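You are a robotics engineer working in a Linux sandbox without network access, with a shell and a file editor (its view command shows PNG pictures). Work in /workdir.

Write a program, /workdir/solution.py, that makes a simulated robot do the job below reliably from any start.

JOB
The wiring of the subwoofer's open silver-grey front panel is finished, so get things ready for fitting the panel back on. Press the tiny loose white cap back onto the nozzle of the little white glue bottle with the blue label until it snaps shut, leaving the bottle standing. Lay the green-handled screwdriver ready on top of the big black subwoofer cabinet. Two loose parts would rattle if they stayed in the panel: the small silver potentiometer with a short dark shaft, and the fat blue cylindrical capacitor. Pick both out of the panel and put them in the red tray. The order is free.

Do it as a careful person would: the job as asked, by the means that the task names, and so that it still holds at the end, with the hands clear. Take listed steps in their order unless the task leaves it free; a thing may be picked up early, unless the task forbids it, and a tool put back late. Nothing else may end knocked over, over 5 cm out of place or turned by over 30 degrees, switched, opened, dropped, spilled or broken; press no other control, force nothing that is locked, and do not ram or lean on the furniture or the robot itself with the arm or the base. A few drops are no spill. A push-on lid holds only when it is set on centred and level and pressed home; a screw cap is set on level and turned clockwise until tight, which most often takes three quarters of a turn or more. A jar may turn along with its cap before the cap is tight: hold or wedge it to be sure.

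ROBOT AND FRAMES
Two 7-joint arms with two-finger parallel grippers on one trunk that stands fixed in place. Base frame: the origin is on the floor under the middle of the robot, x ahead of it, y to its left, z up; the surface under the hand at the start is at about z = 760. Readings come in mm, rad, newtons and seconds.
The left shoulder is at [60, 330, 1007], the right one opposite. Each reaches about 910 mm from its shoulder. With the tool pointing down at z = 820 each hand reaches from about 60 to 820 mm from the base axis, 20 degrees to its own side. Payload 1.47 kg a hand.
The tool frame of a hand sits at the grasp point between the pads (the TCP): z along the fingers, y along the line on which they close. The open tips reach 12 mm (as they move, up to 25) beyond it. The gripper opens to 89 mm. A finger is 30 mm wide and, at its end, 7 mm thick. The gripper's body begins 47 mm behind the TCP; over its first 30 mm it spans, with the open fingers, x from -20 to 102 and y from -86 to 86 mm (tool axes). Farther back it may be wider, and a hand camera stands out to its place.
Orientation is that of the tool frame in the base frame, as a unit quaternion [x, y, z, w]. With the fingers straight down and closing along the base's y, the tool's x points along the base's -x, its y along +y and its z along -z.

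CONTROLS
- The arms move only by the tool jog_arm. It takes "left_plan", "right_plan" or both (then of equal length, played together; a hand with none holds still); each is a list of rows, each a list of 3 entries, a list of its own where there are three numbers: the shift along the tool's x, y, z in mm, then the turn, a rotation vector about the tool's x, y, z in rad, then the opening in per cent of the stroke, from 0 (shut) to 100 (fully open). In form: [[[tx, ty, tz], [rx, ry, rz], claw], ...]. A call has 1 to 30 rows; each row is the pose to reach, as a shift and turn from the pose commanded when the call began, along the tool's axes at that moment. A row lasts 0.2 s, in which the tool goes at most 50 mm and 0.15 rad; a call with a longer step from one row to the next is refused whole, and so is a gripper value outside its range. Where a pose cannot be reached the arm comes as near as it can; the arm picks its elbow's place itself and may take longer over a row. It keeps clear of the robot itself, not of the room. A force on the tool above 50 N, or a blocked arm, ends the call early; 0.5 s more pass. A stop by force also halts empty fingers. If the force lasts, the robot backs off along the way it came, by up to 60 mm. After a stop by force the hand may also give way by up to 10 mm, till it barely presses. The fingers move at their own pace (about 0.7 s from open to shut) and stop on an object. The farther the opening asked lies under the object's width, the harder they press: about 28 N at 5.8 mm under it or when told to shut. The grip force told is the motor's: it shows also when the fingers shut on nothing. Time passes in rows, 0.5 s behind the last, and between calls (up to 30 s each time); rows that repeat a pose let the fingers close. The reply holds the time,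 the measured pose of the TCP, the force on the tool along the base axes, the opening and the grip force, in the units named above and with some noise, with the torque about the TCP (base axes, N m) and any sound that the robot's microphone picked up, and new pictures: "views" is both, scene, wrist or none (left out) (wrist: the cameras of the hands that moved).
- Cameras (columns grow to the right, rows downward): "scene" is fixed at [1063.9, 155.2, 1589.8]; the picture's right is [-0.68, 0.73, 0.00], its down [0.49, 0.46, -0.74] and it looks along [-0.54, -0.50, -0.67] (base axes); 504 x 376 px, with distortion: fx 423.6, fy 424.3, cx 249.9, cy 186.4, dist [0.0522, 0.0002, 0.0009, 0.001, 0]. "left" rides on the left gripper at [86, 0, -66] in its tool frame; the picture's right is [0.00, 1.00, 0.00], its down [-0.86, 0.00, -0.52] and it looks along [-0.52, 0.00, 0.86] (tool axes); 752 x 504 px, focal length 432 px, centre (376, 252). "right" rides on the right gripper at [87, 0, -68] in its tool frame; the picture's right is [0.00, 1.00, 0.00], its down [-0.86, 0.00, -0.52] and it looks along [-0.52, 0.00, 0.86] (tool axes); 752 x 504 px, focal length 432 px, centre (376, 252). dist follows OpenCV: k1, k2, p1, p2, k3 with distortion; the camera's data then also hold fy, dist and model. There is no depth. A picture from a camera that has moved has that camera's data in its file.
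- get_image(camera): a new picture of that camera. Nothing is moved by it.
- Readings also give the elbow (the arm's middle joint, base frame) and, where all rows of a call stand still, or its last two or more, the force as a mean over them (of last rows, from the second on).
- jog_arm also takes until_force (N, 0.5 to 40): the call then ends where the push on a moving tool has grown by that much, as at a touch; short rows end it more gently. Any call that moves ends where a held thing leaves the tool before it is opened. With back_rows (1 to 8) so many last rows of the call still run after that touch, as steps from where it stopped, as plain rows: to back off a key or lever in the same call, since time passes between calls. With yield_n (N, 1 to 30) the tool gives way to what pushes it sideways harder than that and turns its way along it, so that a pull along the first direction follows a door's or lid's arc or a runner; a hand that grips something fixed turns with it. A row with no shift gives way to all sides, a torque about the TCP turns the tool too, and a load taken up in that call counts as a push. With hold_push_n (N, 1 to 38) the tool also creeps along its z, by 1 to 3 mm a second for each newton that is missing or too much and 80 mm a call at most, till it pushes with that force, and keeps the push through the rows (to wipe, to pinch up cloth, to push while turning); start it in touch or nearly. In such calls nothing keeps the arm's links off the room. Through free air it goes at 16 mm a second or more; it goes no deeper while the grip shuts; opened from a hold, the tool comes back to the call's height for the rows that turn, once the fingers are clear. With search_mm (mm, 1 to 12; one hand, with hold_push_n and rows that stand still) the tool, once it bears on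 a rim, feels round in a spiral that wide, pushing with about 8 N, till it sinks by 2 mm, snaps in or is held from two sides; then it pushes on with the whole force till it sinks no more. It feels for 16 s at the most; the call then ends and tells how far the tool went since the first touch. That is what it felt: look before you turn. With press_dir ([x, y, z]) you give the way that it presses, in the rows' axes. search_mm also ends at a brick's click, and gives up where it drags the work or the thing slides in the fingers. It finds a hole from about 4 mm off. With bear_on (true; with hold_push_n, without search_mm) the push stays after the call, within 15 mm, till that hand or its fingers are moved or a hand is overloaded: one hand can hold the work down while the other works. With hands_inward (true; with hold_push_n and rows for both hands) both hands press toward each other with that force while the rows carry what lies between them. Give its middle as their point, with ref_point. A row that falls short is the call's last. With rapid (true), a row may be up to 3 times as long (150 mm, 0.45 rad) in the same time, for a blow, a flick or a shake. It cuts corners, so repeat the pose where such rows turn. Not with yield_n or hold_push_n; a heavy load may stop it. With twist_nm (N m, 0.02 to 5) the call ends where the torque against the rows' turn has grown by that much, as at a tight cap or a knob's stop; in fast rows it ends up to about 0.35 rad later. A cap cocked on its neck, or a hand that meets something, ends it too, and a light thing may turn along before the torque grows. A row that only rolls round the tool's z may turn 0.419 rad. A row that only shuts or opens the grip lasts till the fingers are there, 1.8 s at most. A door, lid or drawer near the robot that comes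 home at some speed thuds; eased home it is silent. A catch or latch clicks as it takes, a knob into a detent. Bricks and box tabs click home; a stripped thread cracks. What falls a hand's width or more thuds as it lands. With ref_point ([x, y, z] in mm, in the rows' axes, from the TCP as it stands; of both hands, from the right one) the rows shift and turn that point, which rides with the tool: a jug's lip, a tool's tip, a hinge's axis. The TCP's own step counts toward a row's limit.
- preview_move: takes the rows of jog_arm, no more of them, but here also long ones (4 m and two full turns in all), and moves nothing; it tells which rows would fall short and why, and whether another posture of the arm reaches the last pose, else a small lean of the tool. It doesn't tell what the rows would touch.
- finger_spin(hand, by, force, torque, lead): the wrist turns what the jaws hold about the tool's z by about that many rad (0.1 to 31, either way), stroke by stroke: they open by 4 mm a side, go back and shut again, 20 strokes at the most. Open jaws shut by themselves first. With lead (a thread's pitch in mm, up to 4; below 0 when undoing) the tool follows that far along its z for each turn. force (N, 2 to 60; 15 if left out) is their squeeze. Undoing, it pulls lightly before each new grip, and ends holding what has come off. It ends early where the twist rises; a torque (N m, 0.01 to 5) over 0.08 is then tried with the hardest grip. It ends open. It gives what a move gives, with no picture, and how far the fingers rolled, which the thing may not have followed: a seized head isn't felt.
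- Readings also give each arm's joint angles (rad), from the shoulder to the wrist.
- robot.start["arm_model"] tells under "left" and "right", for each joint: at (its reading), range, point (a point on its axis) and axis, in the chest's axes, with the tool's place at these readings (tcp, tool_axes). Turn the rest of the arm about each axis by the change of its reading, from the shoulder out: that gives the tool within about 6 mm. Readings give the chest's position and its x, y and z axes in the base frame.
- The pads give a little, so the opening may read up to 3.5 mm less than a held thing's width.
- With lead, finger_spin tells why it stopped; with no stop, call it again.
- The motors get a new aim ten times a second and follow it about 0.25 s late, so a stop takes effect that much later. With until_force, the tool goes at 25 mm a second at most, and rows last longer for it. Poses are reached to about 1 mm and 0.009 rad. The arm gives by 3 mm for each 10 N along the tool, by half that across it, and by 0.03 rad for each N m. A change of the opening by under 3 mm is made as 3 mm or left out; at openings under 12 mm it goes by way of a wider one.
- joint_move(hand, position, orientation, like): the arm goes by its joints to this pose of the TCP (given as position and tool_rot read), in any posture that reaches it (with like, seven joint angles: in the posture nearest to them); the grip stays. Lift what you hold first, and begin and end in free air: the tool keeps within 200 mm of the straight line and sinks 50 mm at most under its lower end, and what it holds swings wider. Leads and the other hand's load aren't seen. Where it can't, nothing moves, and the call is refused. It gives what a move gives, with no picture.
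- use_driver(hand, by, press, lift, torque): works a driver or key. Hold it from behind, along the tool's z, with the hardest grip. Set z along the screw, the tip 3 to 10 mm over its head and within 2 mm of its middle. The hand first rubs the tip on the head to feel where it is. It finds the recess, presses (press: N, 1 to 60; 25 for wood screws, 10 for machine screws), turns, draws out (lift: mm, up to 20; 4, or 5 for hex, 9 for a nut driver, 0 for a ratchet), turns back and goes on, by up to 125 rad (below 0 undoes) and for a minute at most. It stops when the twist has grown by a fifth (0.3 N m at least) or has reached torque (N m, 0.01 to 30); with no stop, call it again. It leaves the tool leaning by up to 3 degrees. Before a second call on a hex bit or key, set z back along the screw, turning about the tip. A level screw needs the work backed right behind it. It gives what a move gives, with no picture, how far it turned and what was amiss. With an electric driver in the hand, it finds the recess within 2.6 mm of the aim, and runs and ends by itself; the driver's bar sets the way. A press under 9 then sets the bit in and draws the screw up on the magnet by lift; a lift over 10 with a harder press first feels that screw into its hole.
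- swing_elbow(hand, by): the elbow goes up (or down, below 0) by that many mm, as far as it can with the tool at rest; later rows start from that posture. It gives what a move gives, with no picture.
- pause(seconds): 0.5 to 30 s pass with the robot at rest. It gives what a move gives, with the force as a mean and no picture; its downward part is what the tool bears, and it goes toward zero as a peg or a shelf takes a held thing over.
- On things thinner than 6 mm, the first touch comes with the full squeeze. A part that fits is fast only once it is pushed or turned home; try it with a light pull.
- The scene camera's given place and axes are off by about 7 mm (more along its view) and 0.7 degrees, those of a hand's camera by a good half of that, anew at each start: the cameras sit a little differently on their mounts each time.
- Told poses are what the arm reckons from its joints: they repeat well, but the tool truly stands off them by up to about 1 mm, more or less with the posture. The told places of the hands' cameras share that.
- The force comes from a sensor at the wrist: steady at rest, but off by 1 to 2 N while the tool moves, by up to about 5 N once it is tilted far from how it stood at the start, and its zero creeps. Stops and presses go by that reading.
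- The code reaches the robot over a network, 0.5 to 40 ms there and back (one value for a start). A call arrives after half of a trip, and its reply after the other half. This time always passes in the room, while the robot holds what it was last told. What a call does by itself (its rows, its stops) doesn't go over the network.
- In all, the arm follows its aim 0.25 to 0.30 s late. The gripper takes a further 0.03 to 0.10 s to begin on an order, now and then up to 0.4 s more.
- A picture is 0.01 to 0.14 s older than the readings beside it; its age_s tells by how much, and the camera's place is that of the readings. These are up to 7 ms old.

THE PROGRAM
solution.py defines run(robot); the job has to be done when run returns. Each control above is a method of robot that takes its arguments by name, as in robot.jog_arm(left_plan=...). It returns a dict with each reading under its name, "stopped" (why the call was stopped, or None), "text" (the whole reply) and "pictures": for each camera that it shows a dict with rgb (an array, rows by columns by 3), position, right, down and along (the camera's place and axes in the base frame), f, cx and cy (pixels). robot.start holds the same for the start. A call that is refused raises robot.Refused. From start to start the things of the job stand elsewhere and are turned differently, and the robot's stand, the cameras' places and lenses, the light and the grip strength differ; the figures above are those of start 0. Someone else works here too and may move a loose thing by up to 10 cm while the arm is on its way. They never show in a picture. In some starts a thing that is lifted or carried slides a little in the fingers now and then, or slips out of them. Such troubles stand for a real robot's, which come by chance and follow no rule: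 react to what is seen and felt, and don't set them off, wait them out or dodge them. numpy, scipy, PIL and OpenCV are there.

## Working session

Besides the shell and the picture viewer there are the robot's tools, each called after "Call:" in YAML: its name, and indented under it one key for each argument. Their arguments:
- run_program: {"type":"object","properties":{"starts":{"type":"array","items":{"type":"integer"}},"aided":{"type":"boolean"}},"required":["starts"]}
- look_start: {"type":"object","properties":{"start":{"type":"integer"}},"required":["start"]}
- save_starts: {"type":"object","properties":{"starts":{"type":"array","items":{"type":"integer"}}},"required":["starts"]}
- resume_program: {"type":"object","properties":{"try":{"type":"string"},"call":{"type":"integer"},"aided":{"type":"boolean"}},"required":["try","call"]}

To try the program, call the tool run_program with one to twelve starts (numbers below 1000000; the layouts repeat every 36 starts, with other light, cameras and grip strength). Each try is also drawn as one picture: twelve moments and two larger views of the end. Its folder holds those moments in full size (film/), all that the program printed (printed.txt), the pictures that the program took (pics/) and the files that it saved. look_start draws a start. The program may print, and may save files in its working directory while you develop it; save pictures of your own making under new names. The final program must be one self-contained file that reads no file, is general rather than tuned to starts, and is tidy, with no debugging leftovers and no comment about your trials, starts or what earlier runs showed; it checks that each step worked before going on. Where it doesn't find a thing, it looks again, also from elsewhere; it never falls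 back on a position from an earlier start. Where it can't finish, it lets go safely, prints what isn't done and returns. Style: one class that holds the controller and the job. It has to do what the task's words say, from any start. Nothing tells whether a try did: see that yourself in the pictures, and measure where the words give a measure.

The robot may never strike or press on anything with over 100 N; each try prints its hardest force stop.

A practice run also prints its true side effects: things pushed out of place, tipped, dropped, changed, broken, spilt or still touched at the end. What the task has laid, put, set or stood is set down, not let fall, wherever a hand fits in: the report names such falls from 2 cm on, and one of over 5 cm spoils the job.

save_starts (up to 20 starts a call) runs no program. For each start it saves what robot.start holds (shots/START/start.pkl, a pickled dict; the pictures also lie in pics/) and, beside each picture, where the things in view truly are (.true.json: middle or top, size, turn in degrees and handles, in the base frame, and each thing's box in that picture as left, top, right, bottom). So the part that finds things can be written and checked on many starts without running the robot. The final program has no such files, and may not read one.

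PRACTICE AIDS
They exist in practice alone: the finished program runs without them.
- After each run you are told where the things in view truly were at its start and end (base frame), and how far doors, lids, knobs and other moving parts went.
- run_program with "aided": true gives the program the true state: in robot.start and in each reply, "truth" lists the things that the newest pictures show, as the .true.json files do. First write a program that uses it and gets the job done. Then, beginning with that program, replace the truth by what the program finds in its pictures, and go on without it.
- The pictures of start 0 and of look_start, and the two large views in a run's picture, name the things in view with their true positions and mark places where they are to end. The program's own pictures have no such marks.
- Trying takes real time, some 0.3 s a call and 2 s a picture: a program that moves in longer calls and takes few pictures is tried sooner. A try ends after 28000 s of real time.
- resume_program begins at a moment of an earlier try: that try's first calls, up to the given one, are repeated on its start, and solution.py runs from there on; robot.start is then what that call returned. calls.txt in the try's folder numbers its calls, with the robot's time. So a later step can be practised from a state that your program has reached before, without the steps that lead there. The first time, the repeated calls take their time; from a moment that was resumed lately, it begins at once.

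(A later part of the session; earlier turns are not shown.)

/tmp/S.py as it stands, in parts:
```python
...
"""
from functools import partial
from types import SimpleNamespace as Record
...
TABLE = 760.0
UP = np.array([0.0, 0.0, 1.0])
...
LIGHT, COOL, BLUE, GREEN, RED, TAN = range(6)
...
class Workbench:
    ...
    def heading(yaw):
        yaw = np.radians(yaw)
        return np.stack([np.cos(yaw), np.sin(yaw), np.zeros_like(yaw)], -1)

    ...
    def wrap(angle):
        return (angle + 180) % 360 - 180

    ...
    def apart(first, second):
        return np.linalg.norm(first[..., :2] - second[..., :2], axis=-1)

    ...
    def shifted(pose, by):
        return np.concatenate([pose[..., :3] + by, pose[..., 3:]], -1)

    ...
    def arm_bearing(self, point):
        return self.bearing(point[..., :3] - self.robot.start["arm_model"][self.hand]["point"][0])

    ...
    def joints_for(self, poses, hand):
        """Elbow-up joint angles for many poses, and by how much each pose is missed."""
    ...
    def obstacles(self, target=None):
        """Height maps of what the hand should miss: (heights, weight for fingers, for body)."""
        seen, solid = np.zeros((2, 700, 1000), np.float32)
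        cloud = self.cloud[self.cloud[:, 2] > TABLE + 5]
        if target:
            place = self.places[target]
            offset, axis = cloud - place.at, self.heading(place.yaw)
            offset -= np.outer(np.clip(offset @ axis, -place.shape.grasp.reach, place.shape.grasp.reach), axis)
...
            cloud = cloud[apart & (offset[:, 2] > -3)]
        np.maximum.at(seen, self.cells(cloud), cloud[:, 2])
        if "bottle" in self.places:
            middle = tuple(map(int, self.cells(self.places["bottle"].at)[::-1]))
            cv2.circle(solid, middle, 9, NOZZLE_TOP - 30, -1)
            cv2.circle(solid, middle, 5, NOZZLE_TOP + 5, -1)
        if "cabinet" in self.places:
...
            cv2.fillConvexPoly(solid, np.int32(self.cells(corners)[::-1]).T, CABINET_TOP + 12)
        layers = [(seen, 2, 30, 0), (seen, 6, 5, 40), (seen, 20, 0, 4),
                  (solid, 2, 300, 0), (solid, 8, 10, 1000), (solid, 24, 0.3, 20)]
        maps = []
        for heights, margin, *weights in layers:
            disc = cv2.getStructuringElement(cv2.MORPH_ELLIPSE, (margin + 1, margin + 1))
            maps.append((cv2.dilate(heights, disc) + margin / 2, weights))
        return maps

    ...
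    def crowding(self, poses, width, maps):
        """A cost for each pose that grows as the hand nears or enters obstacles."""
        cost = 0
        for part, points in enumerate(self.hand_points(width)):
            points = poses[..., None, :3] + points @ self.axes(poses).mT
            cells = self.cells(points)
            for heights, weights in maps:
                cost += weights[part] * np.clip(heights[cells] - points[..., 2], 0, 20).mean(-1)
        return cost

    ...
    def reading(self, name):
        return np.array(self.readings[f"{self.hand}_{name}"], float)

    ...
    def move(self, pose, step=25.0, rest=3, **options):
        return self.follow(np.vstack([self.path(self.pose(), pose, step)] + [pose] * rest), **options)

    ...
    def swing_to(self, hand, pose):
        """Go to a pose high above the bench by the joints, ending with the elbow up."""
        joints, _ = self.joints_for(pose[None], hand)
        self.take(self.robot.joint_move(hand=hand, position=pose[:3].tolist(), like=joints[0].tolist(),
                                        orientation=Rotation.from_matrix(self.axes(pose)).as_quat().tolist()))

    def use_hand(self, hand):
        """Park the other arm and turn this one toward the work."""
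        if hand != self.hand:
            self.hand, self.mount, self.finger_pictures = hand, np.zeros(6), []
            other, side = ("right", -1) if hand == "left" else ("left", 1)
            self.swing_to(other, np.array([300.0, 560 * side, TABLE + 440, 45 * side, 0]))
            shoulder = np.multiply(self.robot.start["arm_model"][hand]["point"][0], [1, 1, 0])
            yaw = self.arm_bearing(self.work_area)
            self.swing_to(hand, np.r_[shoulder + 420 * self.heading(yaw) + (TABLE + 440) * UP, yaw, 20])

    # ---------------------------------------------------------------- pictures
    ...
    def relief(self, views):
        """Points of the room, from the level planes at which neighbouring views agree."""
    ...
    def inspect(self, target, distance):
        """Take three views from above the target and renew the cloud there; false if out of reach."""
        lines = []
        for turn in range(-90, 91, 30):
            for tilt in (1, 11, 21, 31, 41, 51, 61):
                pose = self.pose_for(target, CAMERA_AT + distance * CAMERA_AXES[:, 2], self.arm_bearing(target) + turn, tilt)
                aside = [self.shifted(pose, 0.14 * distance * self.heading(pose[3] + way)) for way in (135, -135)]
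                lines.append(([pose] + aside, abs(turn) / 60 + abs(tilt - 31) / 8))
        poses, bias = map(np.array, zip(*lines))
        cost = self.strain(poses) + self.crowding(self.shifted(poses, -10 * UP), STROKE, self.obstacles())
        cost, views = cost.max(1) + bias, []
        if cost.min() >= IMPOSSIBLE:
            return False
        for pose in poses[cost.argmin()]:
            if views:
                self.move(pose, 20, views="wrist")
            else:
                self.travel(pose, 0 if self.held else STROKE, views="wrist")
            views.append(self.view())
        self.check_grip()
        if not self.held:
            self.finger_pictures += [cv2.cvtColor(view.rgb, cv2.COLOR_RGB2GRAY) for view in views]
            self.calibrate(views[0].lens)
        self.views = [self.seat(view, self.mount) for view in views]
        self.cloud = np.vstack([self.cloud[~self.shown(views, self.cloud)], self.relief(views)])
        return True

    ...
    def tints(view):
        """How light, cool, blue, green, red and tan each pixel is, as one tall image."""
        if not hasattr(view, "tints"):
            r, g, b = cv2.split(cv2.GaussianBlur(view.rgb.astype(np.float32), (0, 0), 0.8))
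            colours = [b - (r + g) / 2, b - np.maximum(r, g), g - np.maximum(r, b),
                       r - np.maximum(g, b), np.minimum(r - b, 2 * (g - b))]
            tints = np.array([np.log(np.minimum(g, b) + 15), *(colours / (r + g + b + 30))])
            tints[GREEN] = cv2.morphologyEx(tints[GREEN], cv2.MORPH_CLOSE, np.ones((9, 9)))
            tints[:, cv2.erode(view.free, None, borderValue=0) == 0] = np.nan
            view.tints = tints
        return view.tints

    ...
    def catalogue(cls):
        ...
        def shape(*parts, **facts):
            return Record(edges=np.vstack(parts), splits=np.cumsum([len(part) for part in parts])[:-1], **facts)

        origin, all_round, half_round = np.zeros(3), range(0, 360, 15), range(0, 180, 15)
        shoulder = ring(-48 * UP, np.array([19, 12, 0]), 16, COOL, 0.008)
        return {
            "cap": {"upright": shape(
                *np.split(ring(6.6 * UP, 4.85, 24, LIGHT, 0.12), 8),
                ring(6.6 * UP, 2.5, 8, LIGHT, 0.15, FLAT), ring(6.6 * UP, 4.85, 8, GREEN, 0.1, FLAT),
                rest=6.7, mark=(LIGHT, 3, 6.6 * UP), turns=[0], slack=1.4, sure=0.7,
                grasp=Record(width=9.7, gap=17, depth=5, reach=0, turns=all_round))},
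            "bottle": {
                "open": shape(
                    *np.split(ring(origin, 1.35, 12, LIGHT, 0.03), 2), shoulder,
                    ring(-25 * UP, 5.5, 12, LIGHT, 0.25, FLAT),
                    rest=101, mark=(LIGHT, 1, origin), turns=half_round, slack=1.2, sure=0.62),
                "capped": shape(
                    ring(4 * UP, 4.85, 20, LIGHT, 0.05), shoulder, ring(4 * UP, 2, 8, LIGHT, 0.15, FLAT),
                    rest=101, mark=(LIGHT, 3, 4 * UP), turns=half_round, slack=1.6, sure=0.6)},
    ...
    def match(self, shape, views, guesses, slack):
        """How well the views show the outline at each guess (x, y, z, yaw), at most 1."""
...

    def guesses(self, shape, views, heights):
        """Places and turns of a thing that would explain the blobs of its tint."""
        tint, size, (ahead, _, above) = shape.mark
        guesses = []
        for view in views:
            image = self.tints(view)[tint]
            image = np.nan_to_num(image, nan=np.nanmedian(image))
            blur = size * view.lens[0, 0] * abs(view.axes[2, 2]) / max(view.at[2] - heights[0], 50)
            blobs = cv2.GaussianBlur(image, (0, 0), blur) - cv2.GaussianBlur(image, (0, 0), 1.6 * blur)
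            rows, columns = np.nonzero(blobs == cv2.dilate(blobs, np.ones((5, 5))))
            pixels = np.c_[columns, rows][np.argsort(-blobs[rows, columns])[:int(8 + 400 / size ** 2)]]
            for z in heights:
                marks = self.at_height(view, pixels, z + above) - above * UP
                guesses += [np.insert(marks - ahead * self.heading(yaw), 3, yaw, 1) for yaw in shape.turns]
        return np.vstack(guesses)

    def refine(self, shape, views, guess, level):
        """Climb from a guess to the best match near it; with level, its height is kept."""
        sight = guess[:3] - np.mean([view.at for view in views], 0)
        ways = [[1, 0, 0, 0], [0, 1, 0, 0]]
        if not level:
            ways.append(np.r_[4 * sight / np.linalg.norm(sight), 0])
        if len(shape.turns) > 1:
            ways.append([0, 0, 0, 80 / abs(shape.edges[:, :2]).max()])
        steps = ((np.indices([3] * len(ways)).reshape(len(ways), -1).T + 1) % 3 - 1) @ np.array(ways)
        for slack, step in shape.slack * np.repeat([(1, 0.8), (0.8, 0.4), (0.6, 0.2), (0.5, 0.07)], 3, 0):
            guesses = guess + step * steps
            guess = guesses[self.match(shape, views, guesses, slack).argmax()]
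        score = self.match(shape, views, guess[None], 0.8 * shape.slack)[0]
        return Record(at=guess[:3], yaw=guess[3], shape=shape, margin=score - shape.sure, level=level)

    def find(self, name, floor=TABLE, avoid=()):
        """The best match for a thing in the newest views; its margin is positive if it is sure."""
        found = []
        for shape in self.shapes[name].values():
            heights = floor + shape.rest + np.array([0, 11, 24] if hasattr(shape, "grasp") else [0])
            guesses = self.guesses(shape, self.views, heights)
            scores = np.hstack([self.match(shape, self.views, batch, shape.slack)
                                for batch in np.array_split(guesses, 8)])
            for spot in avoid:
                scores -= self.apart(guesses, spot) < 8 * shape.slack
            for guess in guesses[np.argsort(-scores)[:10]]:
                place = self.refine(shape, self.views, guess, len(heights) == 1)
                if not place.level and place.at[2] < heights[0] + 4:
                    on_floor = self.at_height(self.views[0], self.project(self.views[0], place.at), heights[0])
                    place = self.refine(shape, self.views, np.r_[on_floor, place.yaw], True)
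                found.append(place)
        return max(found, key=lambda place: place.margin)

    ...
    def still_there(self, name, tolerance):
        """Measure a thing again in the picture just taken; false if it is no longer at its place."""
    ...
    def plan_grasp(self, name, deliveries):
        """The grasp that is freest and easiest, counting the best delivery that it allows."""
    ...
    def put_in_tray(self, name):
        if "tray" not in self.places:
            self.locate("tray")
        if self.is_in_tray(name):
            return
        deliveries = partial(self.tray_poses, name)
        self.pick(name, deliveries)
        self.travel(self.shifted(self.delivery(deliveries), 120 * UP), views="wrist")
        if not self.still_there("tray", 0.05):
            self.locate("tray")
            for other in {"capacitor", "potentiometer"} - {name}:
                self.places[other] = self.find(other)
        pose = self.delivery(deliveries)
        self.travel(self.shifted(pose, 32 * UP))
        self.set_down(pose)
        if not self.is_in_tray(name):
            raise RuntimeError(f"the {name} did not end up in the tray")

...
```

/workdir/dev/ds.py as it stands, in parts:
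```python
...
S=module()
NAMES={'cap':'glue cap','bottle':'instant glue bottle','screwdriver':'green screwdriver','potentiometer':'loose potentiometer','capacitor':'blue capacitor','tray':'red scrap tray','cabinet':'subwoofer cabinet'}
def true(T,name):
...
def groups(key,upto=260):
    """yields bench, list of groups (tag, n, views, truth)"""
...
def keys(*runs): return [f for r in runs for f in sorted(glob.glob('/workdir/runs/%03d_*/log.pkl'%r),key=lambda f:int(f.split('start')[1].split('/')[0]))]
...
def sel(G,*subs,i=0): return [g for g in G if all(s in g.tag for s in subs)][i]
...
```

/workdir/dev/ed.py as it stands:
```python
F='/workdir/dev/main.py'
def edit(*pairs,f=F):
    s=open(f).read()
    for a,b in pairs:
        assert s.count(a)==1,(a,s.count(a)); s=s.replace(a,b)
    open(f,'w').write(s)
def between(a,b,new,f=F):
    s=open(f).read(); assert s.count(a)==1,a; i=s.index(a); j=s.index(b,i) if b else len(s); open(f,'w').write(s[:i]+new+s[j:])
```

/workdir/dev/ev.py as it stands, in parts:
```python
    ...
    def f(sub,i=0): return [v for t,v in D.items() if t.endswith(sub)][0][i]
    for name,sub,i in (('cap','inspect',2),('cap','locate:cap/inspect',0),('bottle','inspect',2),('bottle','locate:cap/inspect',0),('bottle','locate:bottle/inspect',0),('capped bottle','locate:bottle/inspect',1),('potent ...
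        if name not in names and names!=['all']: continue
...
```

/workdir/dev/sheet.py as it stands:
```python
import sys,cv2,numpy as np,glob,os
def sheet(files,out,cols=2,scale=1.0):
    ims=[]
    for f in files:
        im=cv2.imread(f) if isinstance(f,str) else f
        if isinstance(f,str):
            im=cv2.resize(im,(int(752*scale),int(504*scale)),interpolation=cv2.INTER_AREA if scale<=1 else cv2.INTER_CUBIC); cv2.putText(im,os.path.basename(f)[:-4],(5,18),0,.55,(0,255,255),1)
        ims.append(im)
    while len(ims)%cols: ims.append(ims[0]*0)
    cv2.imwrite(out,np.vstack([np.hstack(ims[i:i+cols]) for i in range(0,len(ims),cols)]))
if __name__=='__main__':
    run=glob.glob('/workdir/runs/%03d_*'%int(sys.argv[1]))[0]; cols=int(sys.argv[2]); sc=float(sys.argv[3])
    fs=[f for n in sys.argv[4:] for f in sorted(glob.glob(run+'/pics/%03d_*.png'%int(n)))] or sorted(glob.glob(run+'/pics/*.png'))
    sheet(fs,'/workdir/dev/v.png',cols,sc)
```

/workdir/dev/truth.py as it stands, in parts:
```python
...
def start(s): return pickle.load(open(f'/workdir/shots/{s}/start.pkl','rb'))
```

View /workdir/dev/v.png

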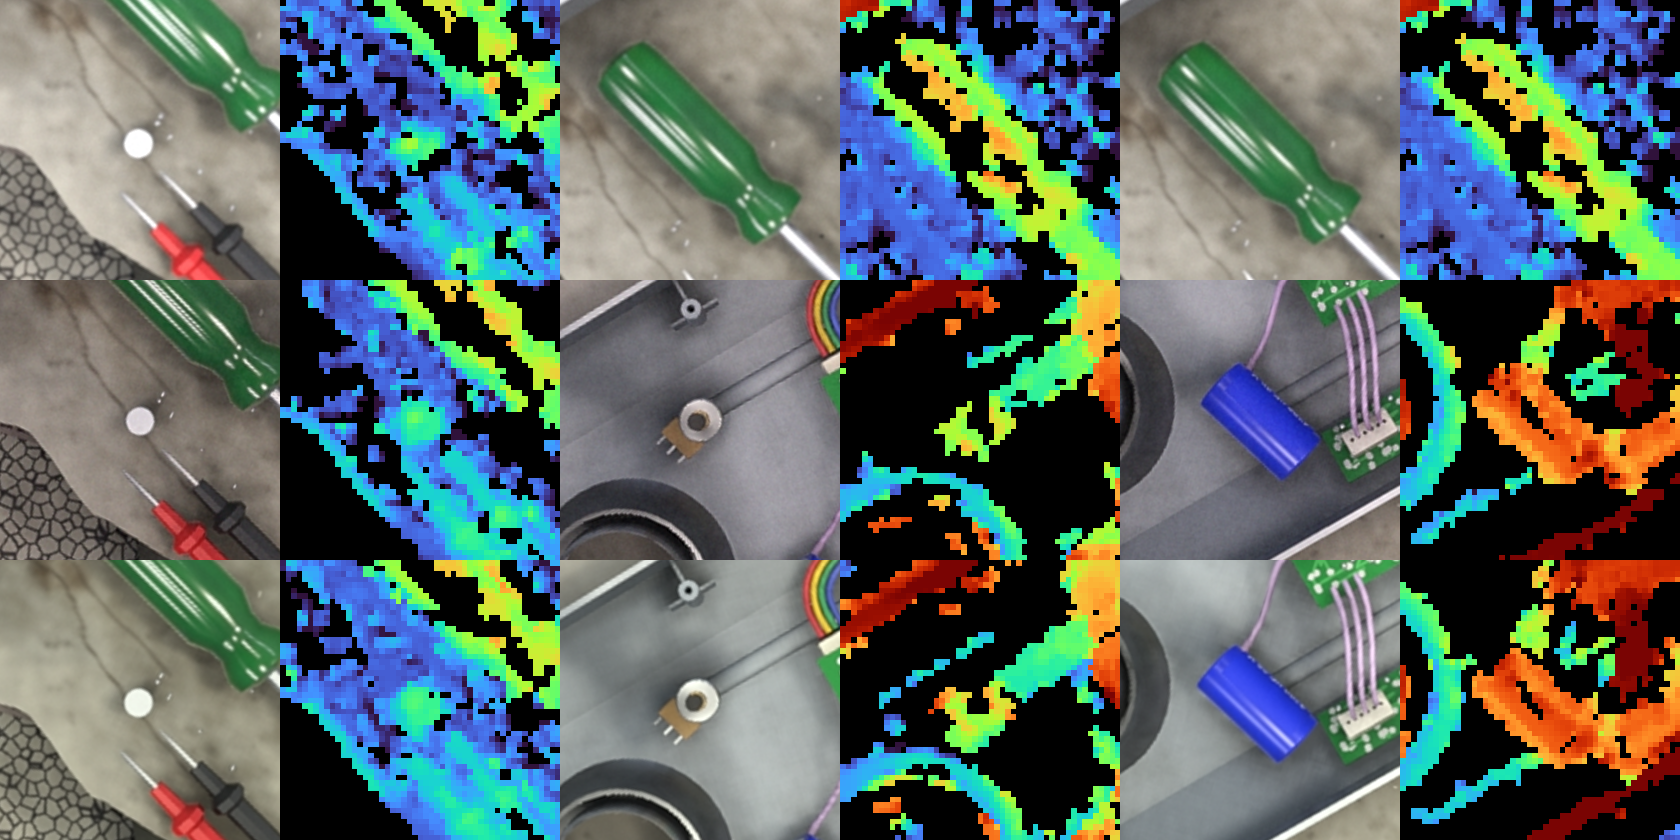

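```bash
cd /workdir/dev; python3 - <<'E'
from ed import *
edit(("            tints[GREEN] = cv2","            tints[BLUE:] = np.maximum(tints[BLUE:], -0.03)\n            tints[GREEN] = cv2"),
("""            guesses = self.guesses(shape, self.views, heights)
            scores = np.hstack([self.match(shape, self.views, batch, shape.slack)
                                for batch in np.array_split(guesses, 8)])
            for spot in avoid:
                scores -= self.apart(guesses, spot) < 8 * shape.slack
            for guess in guesses[np.argsort(-scores)[:10]]:
""","""            for guess in self.shortlist(shape, self.guesses(shape, heights), avoid):
"""),
("def guesses(self, shape, views, heights)","def guesses(self, shape, heights)"),
("""        guesses = []
        for view in views:
            image""","""        guesses = []
        for view in self.views:
            image"""),
("    def refine(",'''    def shortlist(self, shape, guesses, avoid):
        """The few distinct guesses that match best, each shifted to where it fits."""
        scores = np.hstack([self.match(shape, self.views, batch, shape.slack) for batch in np.array_split(guesses, 8)])
        scores -= sum(self.apart(guesses, spot) < 8 * shape.slack for spot in avoid)
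        shifts = np.mgrid[-2:3, -2:3, :1, :1].reshape(4, -1).T * shape.slack
        guesses = (guesses[np.argsort(-scores)[:150], None] + shifts).reshape(-1, 4)
        scores = self.match(shape, self.views, guesses, shape.slack)
        for _ in range(10):
            best = guesses[scores.argmax()]
            scores -= (self.apart(guesses, best) < 3 * shape.slack) & (abs(self.wrap(guesses[:, 3] - best[3])) < 25)
            yield best

    def refine('''),
("""            apart = np.hypot(offset[:, 0], offset[:, 1]) > place.shape.grasp.width / 2 + 3
            cloud = cloud[apart & (offset[:, 2] > -3)]""","""            beside = np.hypot(offset[:, 0], offset[:, 1]) > grasp.width / 2 + 5
            cloud = cloud[beside & (offset[:, 2] > 5 - grasp.depth)]"""),
("            place = self.places[target]\n","            place, grasp = self.places[target], self.places[target].shape.grasp\n"),
("-place.shape.grasp.reach, place.shape.grasp.reach","-grasp.reach, grasp.reach"),
("""[(seen, 2, 30, 0), (seen, 6, 5, 40), (seen, 20, 0, 4),
                  (solid, 2, 300, 0), (solid, 8, 10, 1000), (solid, 24, 0.3, 20)]""","""[(seen, 0, 60, 0), (seen, 4, 6, 100), (seen, 20, 0, 15),
                  (solid, 2, 3000, 0), (solid, 8, 20, 5000), (solid, 24, 1, 30)]"""),
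("cost += weights[part] * np.clip(heights[cells] - points[..., 2], 0, 20).mean(-1)","cost += weights[part] * np.sqrt(np.clip((heights[cells] - points[..., 2]) / 4, 0, 1).mean(-1))"),
('self.still_there("tray", 0.05)','self.still_there("tray", 0.12)'),
('''            shoulder = np.multiply(self.robot.start["arm_model"][hand]["point"][0], [1, 1, 0])
            yaw = self.arm_bearing(self.work_area)
            self.swing_to(hand, np.r_[shoulder + 420 * self.heading(yaw) + (TABLE + 440) * UP, yaw, 20])
''','''            self.face(self.work_area)

    def face(self, point):
        shoulder, yaw = self.robot.start["arm_model"][self.hand]["point"][0], self.arm_bearing(point)
        self.swing_to(self.hand, np.r_[(shoulder + 420 * self.heading(yaw))[:2], TABLE + 400, yaw, 20])

    def untwist(self, point):
        """Jogging lets the elbow creep sideways and down; start afresh before it gets low."""
        pose = self.pose()
        joints, _ = self.joints_for(pose[None], self.hand)
        if abs(self.reading("joint angles") - joints[0])[:3].max() > 1.2:
            self.move(self.shifted(pose, max(TABLE + 380 - pose[2], 0) * UP), rest=0)
            with suppress(self.robot.Refused):
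                self.face(point)
'''),
("        for pose in poses[cost.argmin()]:","        self.untwist(target)\n        for pose in poses[cost.argmin()]:"),
("from functools","from contextlib import suppress\nfrom functools"),
("gap=17, depth=5","gap=16, depth=5"),
)
E
cat > t.py <<'E'
from ds import *
from functools import partial
for k in keys(7,8,9):
    w,G=groups(k,140); o=[]
    T=sel(G,'locate:cap/').T; b=true(T,'screwdriver').yaw+90
    for n in('bottle','cabinet','tray'): w.places[n]=true(T,n)
    for n in('cap','screwdriver','potentiometer','capacitor'):
        try: g=sel(G,'locate:%s/'%n)
        except: continue
        w.views=g.views; w.cloud=w.relief(g.views); p=w.places[n]=w.find(n)
        c=[]; w.cheapest=lambda P,C:(c.append(C.min()),P[C.argmin()])[1]
        P=w.plan_grasp(n,w.nozzle_poses if n=='cap' else w.cabinet_poses if n=='screwdriver' else partial(w.tray_poses,n))
        o.append('%s m%.2f e%.1f y%4.0f t%2.0f c%4.1f'%(n[:4],p.margin,w.apart(p.at,true(g.T,n).at),w.wrap(P[3]-b),P[4],c[0]))
    w.views=G[-2].views if len(G[-1].views)<3 else G[-1].views; p=w.find('tray')
    print(k.split('/')[-2][9:],' | '.join(o),'tray %.2f %.0f'%(p.margin,w.apart(p.at,w.places['tray'].at)))
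E
time python3 t.py
```

```text
0 cap m0.12 e0.6 y  75 t20 c 8.4 | scre m0.15 e0.4 y -90 t30 c 6.8 | pote m0.24 e1.1 y   1 t30 c 8.4 | capa m0.19 e1.3 y  90 t20 c 2.2 tray 0.23 3
17 cap m0.11 e0.6 y-105 t40 c 6.3 | scre m0.14 e0.8 y -90 t40 c137.2 | pote m0.10 e1.9 y   4 t20 c 6.2 | capa m0.18 e0.6 y -89 t10 c 1.7 tray 0.25 3
1 cap m0.14 e0.4 y-105 t20 c 5.8 | scre m0.19 e1.0 y -90 t30 c 4.0 | pote m0.24 e0.4 y   0 t20 c 8.0 | capa m0.19 e0.7 y -90 t 0 c 2.0 tray 0.24 1
2 cap m0.14 e0.8 y  60 t20 c 8.4 | scre m0.20 e1.2 y -90 t30 c 3.5 | pote m0.25 e0.8 y   1 t20 c 7.8 | capa m0.19 e0.3 y -90 t 0 c 1.6 tray 0.24 2
3 cap m0.15 e0.3 y -60 t20 c 7.4 | scre m0.18 e1.5 y -90 t30 c 3.9 | pote m0.25 e0.4 y   1 t30 c 5.2 | capa m0.19 e0.4 y -90 t10 c 3.5 tray 0.12 2
4 cap m0.13 e0.2 y -75 t20 c 4.5 | scre m0.16 e0.7 y -90 t40 c11.1 | pote m0.25 e0.5 y   0 t30 c 7.1 | capa m0.19 e1.0 y -90 t30 c 2.6 tray 0.22 2
5 cap m0.11 e1.0 y  60 t10 c11.2 | scre m0.17 e0.7 y -90 t40 c13.8 | pote m0.25 e0.5 y   0 t20 c 7.6 | capa m0.19 e0.7 y  90 t10 c 6.6 tray 0.22 2
6 cap m0.12 e0.8 y-135 t30 c 4.5 | scre m0.15 e0.8 y -90 t30 c 7.5 | pote m0.12 e0.9 y   3 t30 c10.5 | capa m0.18 e0.3 y -89 t 0 c 2.9 tray 0.20 4
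8 cap m0.13 e1.9 y-105 t30 c 6.8 | scre m0.18 e2.2 y -89 t30 c 5.6 | pote m0.25 e1.8 y-179 t 0 c 2.0 | capa m0.18 e1.2 y -90 t 0 c 2.7 tray 0.25 1
9 cap m0.15 e1.0 y -45 t30 c 5.7 | scre m0.18 e0.6 y -90 t30 c 5.2 | pote m0.11 e1.8 y-176 t 0 c11.7 | capa m0.19 e1.1 y  90 t10 c 7.0 tray 0.22 4
11 cap m0.15 e1.5 y -75 t20 c 6.6 | scre m0.16 e1.0 y -90 t40 c 6.5 | pote m0.25 e1.3 y   2 t20 c 3.1 | capa m0.19 e0.9 y  90 t20 c 2.0 tray 0.25 2
12 cap m0.08 e0.9 y -45 t30 c 9.1 | scre m0.15 e1.1 y -90 t40 c242.2 | pote m0.22 e1.3 y   2 t30 c 5.3 | capa m0.18 e0.5 y -88 t10 c 2.8 tray 0.01 5
13 cap m0.15 e0.8 y-120 t30 c 4.3 | scre m0.19 e1.3 y -90 t30 c 6.0 | pote m0.25 e0.6 y-179 t 0 c 1.0 | capa m0.19 e1.0 y -90 t 0 c 4.6 tray 0.21 1
14 cap m0.14 e0.8 y   0 t20 c 7.5 | scre m0.17 e0.6 y -90 t30 c 4.8 | pote m0.12 e0.9 y-180 t 0 c 7.2 | capa m0.19 e0.4 y -88 t 0 c 1.9 tray 0.25 6
15 cap m0.14 e1.1 y-120 t30 c 5.2 | scre m0.19 e2.3 y -90 t30 c 9.7 | pote m0.24 e0.9 y-179 t 0 c 1.9 | capa m0.19 e1.6 y -89 t 0 c 1.9 tray 0.08 1
16 cap m0.14 e0.7 y   0 t30 c 5.0 | scre m0.19 e1.9 y -90 t30 c 9.4 | pote m0.25 e0.2 y-180 t 0 c 2.4 | capa m0.19 e0.5 y -89 t 0 c 3.6 tray 0.09 1
18 cap m0.11 e1.7 y-120 t20 c 3.9 | scre m0.17 e1.7 y -90 t30 c 4.0 tray 0.01 762
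19 cap m0.14 e0.4 y -75 t40 c15.3 | scre m0.18 e1.4 y -90 t40 c299.0 | pote m0.25 e0.5 y   1 t20 c 3.3 | capa m0.19 e0.8 y  91 t10 c 2.1 tray -0.11 62
real	2m42.954s
user	3m4.633s
sys	0m11.323s
```

```bash
cd /workdir/dev && wc -l main.py && sed -n 1,330p main.py
```

```text
946 main.py
"""Cap the glue bottle, lay the screwdriver on the cabinet, put two loose parts in the tray.

Lengths are in mm and angles in degrees. A pose is (x, y, z, yaw, tilt): the fingers always
close along a level line, and lean by tilt from straight down toward the direction yaw.
"""
from contextlib import suppress
from functools import partial
from types import SimpleNamespace as Record

import cv2
import numpy as np
from scipy import ndimage
from scipy.optimize import least_squares
from scipy.spatial.transform import Rotation

TABLE = 760.0
UP = np.array([0.0, 0.0, 1.0])
STROKE = 88.85

CAMERA_AT = np.array([86.5, 0.0, -67.9])
CAMERA_AXES = Rotation.from_euler("ZX", [90, -31.14], degrees=True).as_matrix()

NOZZLE_TOP = TABLE + 101.0
CABINET_TOP = TABLE + 232.0
CABINET_SIZE = np.array([258.0, 170.0])
TRAY_SIZE = np.array([120.0, 90.0])
WIDE_VIEW = 430.0
IMPOSSIBLE = 500.0

# The tints in which edges are sought, and how a tint behaves across an edge:
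# higher inside, different either way, or the same on both sides.
LIGHT, COOL, BLUE, GREEN, RED, TAN = range(6)
RISE, EDGE, FLAT = range(3)


class Workbench:
    """One arm of the robot, what its camera has found, and the job."""

    def __init__(self, robot):
        self.robot = robot
        self.readings = dict(robot.start)
        self.shapes = self.catalogue()
        self.hand = None
        self.opening = STROKE
        self.held = None
        self.snapped = False
        self.mount = np.zeros(6)
        self.finger_pictures = []
        self.views = []
        self.cloud = np.empty((0, 3))
        self.work_area = None
        self.leads = {}
        self.places = {}

    # ---------------------------------------------------------------- geometry

    @staticmethod
    def heading(yaw):
        yaw = np.radians(yaw)
        return np.stack([np.cos(yaw), np.sin(yaw), np.zeros_like(yaw)], -1)

    @staticmethod
    def bearing(vector):
        return np.degrees(np.arctan2(vector[..., 1], vector[..., 0]))

    @staticmethod
    def wrap(angle):
        return (angle + 180) % 360 - 180

    @staticmethod
    def apart(first, second):
        return np.linalg.norm(first[..., :2] - second[..., :2], axis=-1)

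    @staticmethod
    def shifted(pose, by):
        return np.concatenate([pose[..., :3] + by, pose[..., 3:]], -1)

    def axes(self, pose):
        """The tool's axes as the columns of a matrix, for one pose or many."""
        ahead, tilt = self.heading(pose[..., 3]), np.radians(pose[..., 4:])
        x = ahead * np.cos(tilt) + UP * np.sin(tilt)
        z = ahead * np.sin(tilt) - UP * np.cos(tilt)
        return np.stack([x, np.cross(z, x), z], -1)

    def pose_for(self, point, in_tool, yaw, tilt):
        """The pose that brings a point of the tool frame to a point of the room."""
        pose = np.r_[point, yaw, tilt].astype(float)
        return self.shifted(pose, -self.axes(pose) @ in_tool)

    def arm_bearing(self, point):
        return self.bearing(point[..., :3] - self.robot.start["arm_model"][self.hand]["point"][0])

    @staticmethod
    def fingertip(width):
        """How far the fingertips reach beyond the TCP at this opening."""
        return np.sqrt(55 ** 2 - (width / 2 - 9) ** 2) - 30.04

    def hand_points(self, width):
        """Points that fill the fingers and the rest of the hand, in the tool frame."""
        half, tip = width / 2, self.fingertip(width)
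        fingers = [(-15, 15, half, half + 6.5, tip - 10, tip),
                   (-15, 15, half, half + 13, tip - 40, tip - 10)]
        body = [(-15, 15, half, half + 16, tip - 52, tip - 40),
                (-20, 20, 0, min(half + 52, 86), -95, tip - 52),
                (-25, 35, 0, 55, -80, -47), (35, 120, 0, 25, -110, -58), (-60, 50, 0, 55, -230, -80)]

        def fill(boxes, step):
            grids = [np.meshgrid(*[np.linspace(low, high, 2 + int((high - low) / step))
                                   for low, high in np.reshape(box, (3, 2))]) for box in boxes]
            points = np.vstack([np.stack(grid, -1).reshape(-1, 3) for grid in grids])
            return np.vstack([points, points * [1, -1, 1]])

        return fill(fingers, 5), fill(body, 16)

    def joints_for(self, poses, hand):
        """Elbow-up joint angles for many poses, and by how much each pose is missed."""
        model = self.robot.start["arm_model"][hand]
        goal, goal_axes = poses[:, :3] - self.readings["chest position"], self.axes(poses)
        low, high = np.transpose(model["range"]) + [[0.15], [-0.15]]
        low[3] = 0.62
        sense, bearing = model["axis"][0][2], self.bearing(goal - model["point"][0])
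        joints = np.tile([0, 0.2, 0, 1.7, 0, 1.0, 0], (len(poses), 1))
        joints[:, 0] = sense * np.radians(bearing)
        joints[:, 6] = sense * np.radians(self.wrap(bearing - poses[:, 3]))
        for step in range(36):
            turn, shift, points, lines = np.tile(np.eye(3), (len(poses), 1, 1)), 0, [], []
            for angle, point, axis in zip((joints - model["at"]).T, model["point"], model["axis"]):
                points.append(turn @ point + shift)
                lines.append(turn @ axis)
                turn = turn @ Rotation.from_rotvec(np.outer(angle, axis)).as_matrix()
                shift = points[-1] - turn @ point
            tcp, points, lines = turn @ model["tcp"] + shift, np.stack(points, 1), np.stack(lines, 1)
            twist = Rotation.from_matrix(goal_axes @ model["tool_axes"] @ turn.mT).as_rotvec()
            miss = np.hstack([(goal - tcp) / 300, twist])[..., None]
            jacobian = np.dstack([np.cross(lines, tcp[:, None] - points) / 300, lines]).mT
            drift = (joints * [0, 0, -0.3, 0, -0.1, 0, 0] * (step < 26))[..., None]
            pull = np.linalg.solve(jacobian @ jacobian.mT + 2e-3 * np.eye(6), miss - jacobian @ drift)
            change = (drift + jacobian.mT @ pull)[..., 0]
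            change /= np.maximum(1, abs(change).max(1, keepdims=True) / 0.3)
            joints = np.clip(joints + change, low, high)
        return joints, 300 * np.linalg.norm(miss[..., 0], axis=1)

    # ---------------------------------------------------------------- planning

    @staticmethod
    def cells(points):
        """Row and column of points in a height map of the room with 2 mm cells."""
        return (np.clip(points[..., 0] / 2 + 0.5, 0, 699).astype(int),
                np.clip(points[..., 1] / 2 + 500.5, 0, 999).astype(int))

    def obstacles(self, target=None):
        """Height maps of what the hand should miss: (heights, weight for fingers, for body)."""
        seen, solid = np.zeros((2, 700, 1000), np.float32)
        cloud = self.cloud[self.cloud[:, 2] > TABLE + 5]
        if target:
            place, grasp = self.places[target], self.places[target].shape.grasp
            offset, axis = cloud - place.at, self.heading(place.yaw)
            offset -= np.outer(np.clip(offset @ axis, -grasp.reach, grasp.reach), axis)
            beside = np.hypot(offset[:, 0], offset[:, 1]) > grasp.width / 2 + 5
            cloud = cloud[beside & (offset[:, 2] > 5 - grasp.depth)]
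        np.maximum.at(seen, self.cells(cloud), cloud[:, 2])
        if "bottle" in self.places:
            middle = tuple(map(int, self.cells(self.places["bottle"].at)[::-1]))
            cv2.circle(solid, middle, 9, NOZZLE_TOP - 30, -1)
            cv2.circle(solid, middle, 5, NOZZLE_TOP + 5, -1)
        if "cabinet" in self.places:
            corners = self.corners(self.places["cabinet"], CABINET_SIZE + 18)
            cv2.fillConvexPoly(solid, np.int32(self.cells(corners)[::-1]).T, CABINET_TOP + 12)
        layers = [(seen, 0, 60, 0), (seen, 4, 6, 100), (seen, 20, 0, 15),
                  (solid, 2, 3000, 0), (solid, 8, 20, 5000), (solid, 24, 1, 30)]
        maps = []
        for heights, margin, *weights in layers:
            disc = cv2.getStructuringElement(cv2.MORPH_ELLIPSE, (margin + 1, margin + 1))
            maps.append((cv2.dilate(heights, disc) + margin / 2, weights))
        return maps

    def corners(self, place, size):
        signs = np.array([[1, 1], [1, -1], [-1, -1], [-1, 1]])
        return place.at + (signs * size / 2) @ self.heading(place.yaw + np.array([0, 90]))

    def within(self, point, place, size):
        return np.all(abs(self.heading(place.yaw + np.array([0, 90])) @ (point - place.at)) < size / 2)

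    def crowding(self, poses, width, maps):
        """A cost for each pose that grows as the hand nears or enters obstacles."""
        cost = 0
        for part, points in enumerate(self.hand_points(width)):
            points = poses[..., None, :3] + points @ self.axes(poses).mT
            cells = self.cells(points)
            for heights, weights in maps:
                cost += weights[part] * np.sqrt(np.clip((heights[cells] - points[..., 2]) / 4, 0, 1).mean(-1))
        return cost

    def strain(self, poses):
        """A cost for each pose that grows as the arm's posture gets awkward."""
        joints, miss = self.joints_for(poses.reshape(-1, 5), self.hand)
        elbow, roll, bend, spin = abs(joints[:, 3:].T)
        excess = [10 * (0.9 - elbow), 10 * (elbow - 2.55), 3 * (roll - 1.1),
                  4 * (0.35 - joints[:, 5]), 4 * (bend - 2.2), 5 * (spin - 2.1)]
        return (np.maximum(excess, 0).sum(0) + IMPOSSIBLE * (miss > 1)).reshape(poses.shape[:-1])

    @staticmethod
    def cheapest(poses, cost):
        if cost.min() >= IMPOSSIBLE:
            raise RuntimeError("no free pose within reach")
        return poses[cost.argmin()]

    # ---------------------------------------------------------------- moving

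    def reading(self, name):
        return np.array(self.readings[f"{self.hand}_{name}"], float)

    def pose(self):
        x, y, z = Rotation.from_quat(self.reading("tool_rot")).as_matrix().T
        return np.r_[self.reading("position"), self.bearing(y) + 90, np.degrees(np.arctan2(x[2], -z[2]))]

    def in_room(self, in_tool):
        return self.reading("position") + Rotation.from_quat(self.reading("tool_rot")).apply(in_tool)

    def path(self, start, end, step):
        """Poses from start to end that turn the way which keeps the wrist off its stop."""
        ends = np.array([start, end])
        bearing = self.arm_bearing(ends)
        ends[:, 3] = bearing + self.wrap(ends[:, 3] - bearing)
        change = ends[1] - ends[0]
        count = max(np.linalg.norm(change[:3]) / step, np.linalg.norm(change[3:]) / 6.5)
        return np.linspace(*ends, int(count) + 2)[1:]

    def follow(self, poses, **options):
        """Jog through the poses; true if something stopped the hand on its way."""
        for first in range(0, len(poses), 30):
            batch = poses[first:first + 30]
            back = Rotation.from_quat(self.reading("tool_rot")).inv()
            shifts = back.apply(batch[:, :3] - self.reading("position"))
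            turns = (back * Rotation.from_matrix(self.axes(batch))).as_rotvec()
            rows = [[shift.tolist(), turn.tolist(), 100 * (self.opening / STROKE)]
                    for shift, turn in zip(shifts, turns)]
            self.take(self.robot.jog_arm(**{f"{self.hand}_plan": rows}, **options))
            if self.readings["stopped"]:
                return True
        return False

    def take(self, reply):
        self.readings.update({"heard": None, **reply})

    def move(self, pose, step=25.0, rest=3, **options):
        return self.follow(np.vstack([self.path(self.pose(), pose, step)] + [pose] * rest), **options)

    def set_opening(self, width, **options):
        self.opening = width
        rows = [[[0, 0, 0], [0, 0, 0], 100 * (width / STROKE)]] * 4
        self.take(self.robot.jog_arm(**{f"{self.hand}_plan": rows}, **options))

    def travel(self, goal, opening=None, **options):
        """Go up, across at a height that clears everything, and down to the goal."""
        start, maps = self.pose(), self.obstacles()
        opening = self.opening if opening is None else opening
        width = max(opening, self.reading("width"))
        crossings = []
        for level in NOZZLE_TOP + 50 + 25 * np.arange(9):
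            ends = [self.shifted(pose, UP * max(level - pose[2], 0)) for pose in (start, goal)]
            cost = self.crowding(self.shifted(self.path(*ends, 15), -10 * UP), width, maps).max()
            crossings.append((cost + level / 100, ends))
        above_start, above_goal = min(crossings, key=lambda crossing: crossing[0])[1]
        stopped = above_start[2] > start[2] + 1 and self.move(above_start, rest=0)
        if not stopped:
            self.opening = opening
            stopped = self.move(above_goal, 35, rest=1)
        self.check_grip()
        if stopped or np.linalg.norm(self.pose()[:2] - goal[:2]) > 25 or self.move(goal, 20, **options):
            self.check_grip()
            raise RuntimeError("the hand did not get through")

    def swing_to(self, hand, pose):
        """Go to a pose high above the bench by the joints, ending with the elbow up."""
        joints, _ = self.joints_for(pose[None], hand)
        self.take(self.robot.joint_move(hand=hand, position=pose[:3].tolist(), like=joints[0].tolist(),
                                        orientation=Rotation.from_matrix(self.axes(pose)).as_quat().tolist()))

    def use_hand(self, hand):
        """Park the other arm and turn this one toward the work."""
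        if hand != self.hand:
            self.hand, self.mount, self.finger_pictures = hand, np.zeros(6), []
            other, side = ("right", -1) if hand == "left" else ("left", 1)
            self.swing_to(other, np.array([300.0, 560 * side, TABLE + 440, 45 * side, 0]))
            self.face(self.work_area)

    def face(self, point):
        shoulder, yaw = self.robot.start["arm_model"][self.hand]["point"][0], self.arm_bearing(point)
        self.swing_to(self.hand, np.r_[(shoulder + 420 * self.heading(yaw))[:2], TABLE + 400, yaw, 20])

    def untwist(self, point):
        """Jogging lets the elbow creep sideways and down; start afresh before it gets low."""
        pose = self.pose()
        joints, _ = self.joints_for(pose[None], self.hand)
        if abs(self.reading("joint angles") - joints[0])[:3].max() > 1.2:
            self.move(self.shifted(pose, max(TABLE + 380 - pose[2], 0) * UP), rest=0)
            with suppress(self.robot.Refused):
                self.face(point)

    # ---------------------------------------------------------------- pictures

    def view(self, camera=None):
        """The newest picture of a camera, with its geometry and the pixels that fingers leave free."""
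        camera = camera or self.hand
        picture = self.readings["pictures"][camera]
        axes = Rotation.from_matrix(np.column_stack([picture[key] for key in ("right", "down", "along")])).as_matrix()
        lens = np.array([[picture["f"], 0, picture["cx"] - 0.5],
                         [0, picture.get("fy", picture["f"]), picture["cy"] - 0.5], [0, 0, 1]])
        view = Record(rgb=picture["rgb"], lens=lens, axes=axes, at=np.array(picture["position"]),
                      free=np.ones(picture["rgb"].shape[:2], np.uint8))
        if camera == "scene":
            view.rgb, view.free = (cv2.undistort(image, lens, np.array(picture["dist"])) for image in (view.rgb, view.free))
            return view
        view.tool, view.tcp = axes @ CAMERA_AXES.T, np.array(self.readings[f"{camera}_position"])
        self.seat(view, self.mount)
        width = self.readings[f"{camera}_width"]
        profile = ((-2, 4), (10, 4), (18, -10), (26, -45), (60, -66), (-2, -70))
        for side in (-1, 1):
            hull = np.array([(x, side * (width / 2 + y), self.fingertip(width) + z) for x in (-15, 15) for y, z in profile])
            pixels = self.project(view, view.tcp + hull @ view.tool.T)
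            cv2.fillConvexPoly(view.free, cv2.convexHull(pixels.astype(np.int32)), 0)
        return view

    @staticmethod
    def seat(view, mount):
        """Place a hand camera's view by its mount's shift (mm) and turn (mrad)."""
        view.at = view.tcp + view.tool @ (CAMERA_AT + mount[:3])
        view.axes = view.tool @ CAMERA_AXES @ Rotation.from_rotvec(mount[3:] / 1000).as_matrix()
        return view
```

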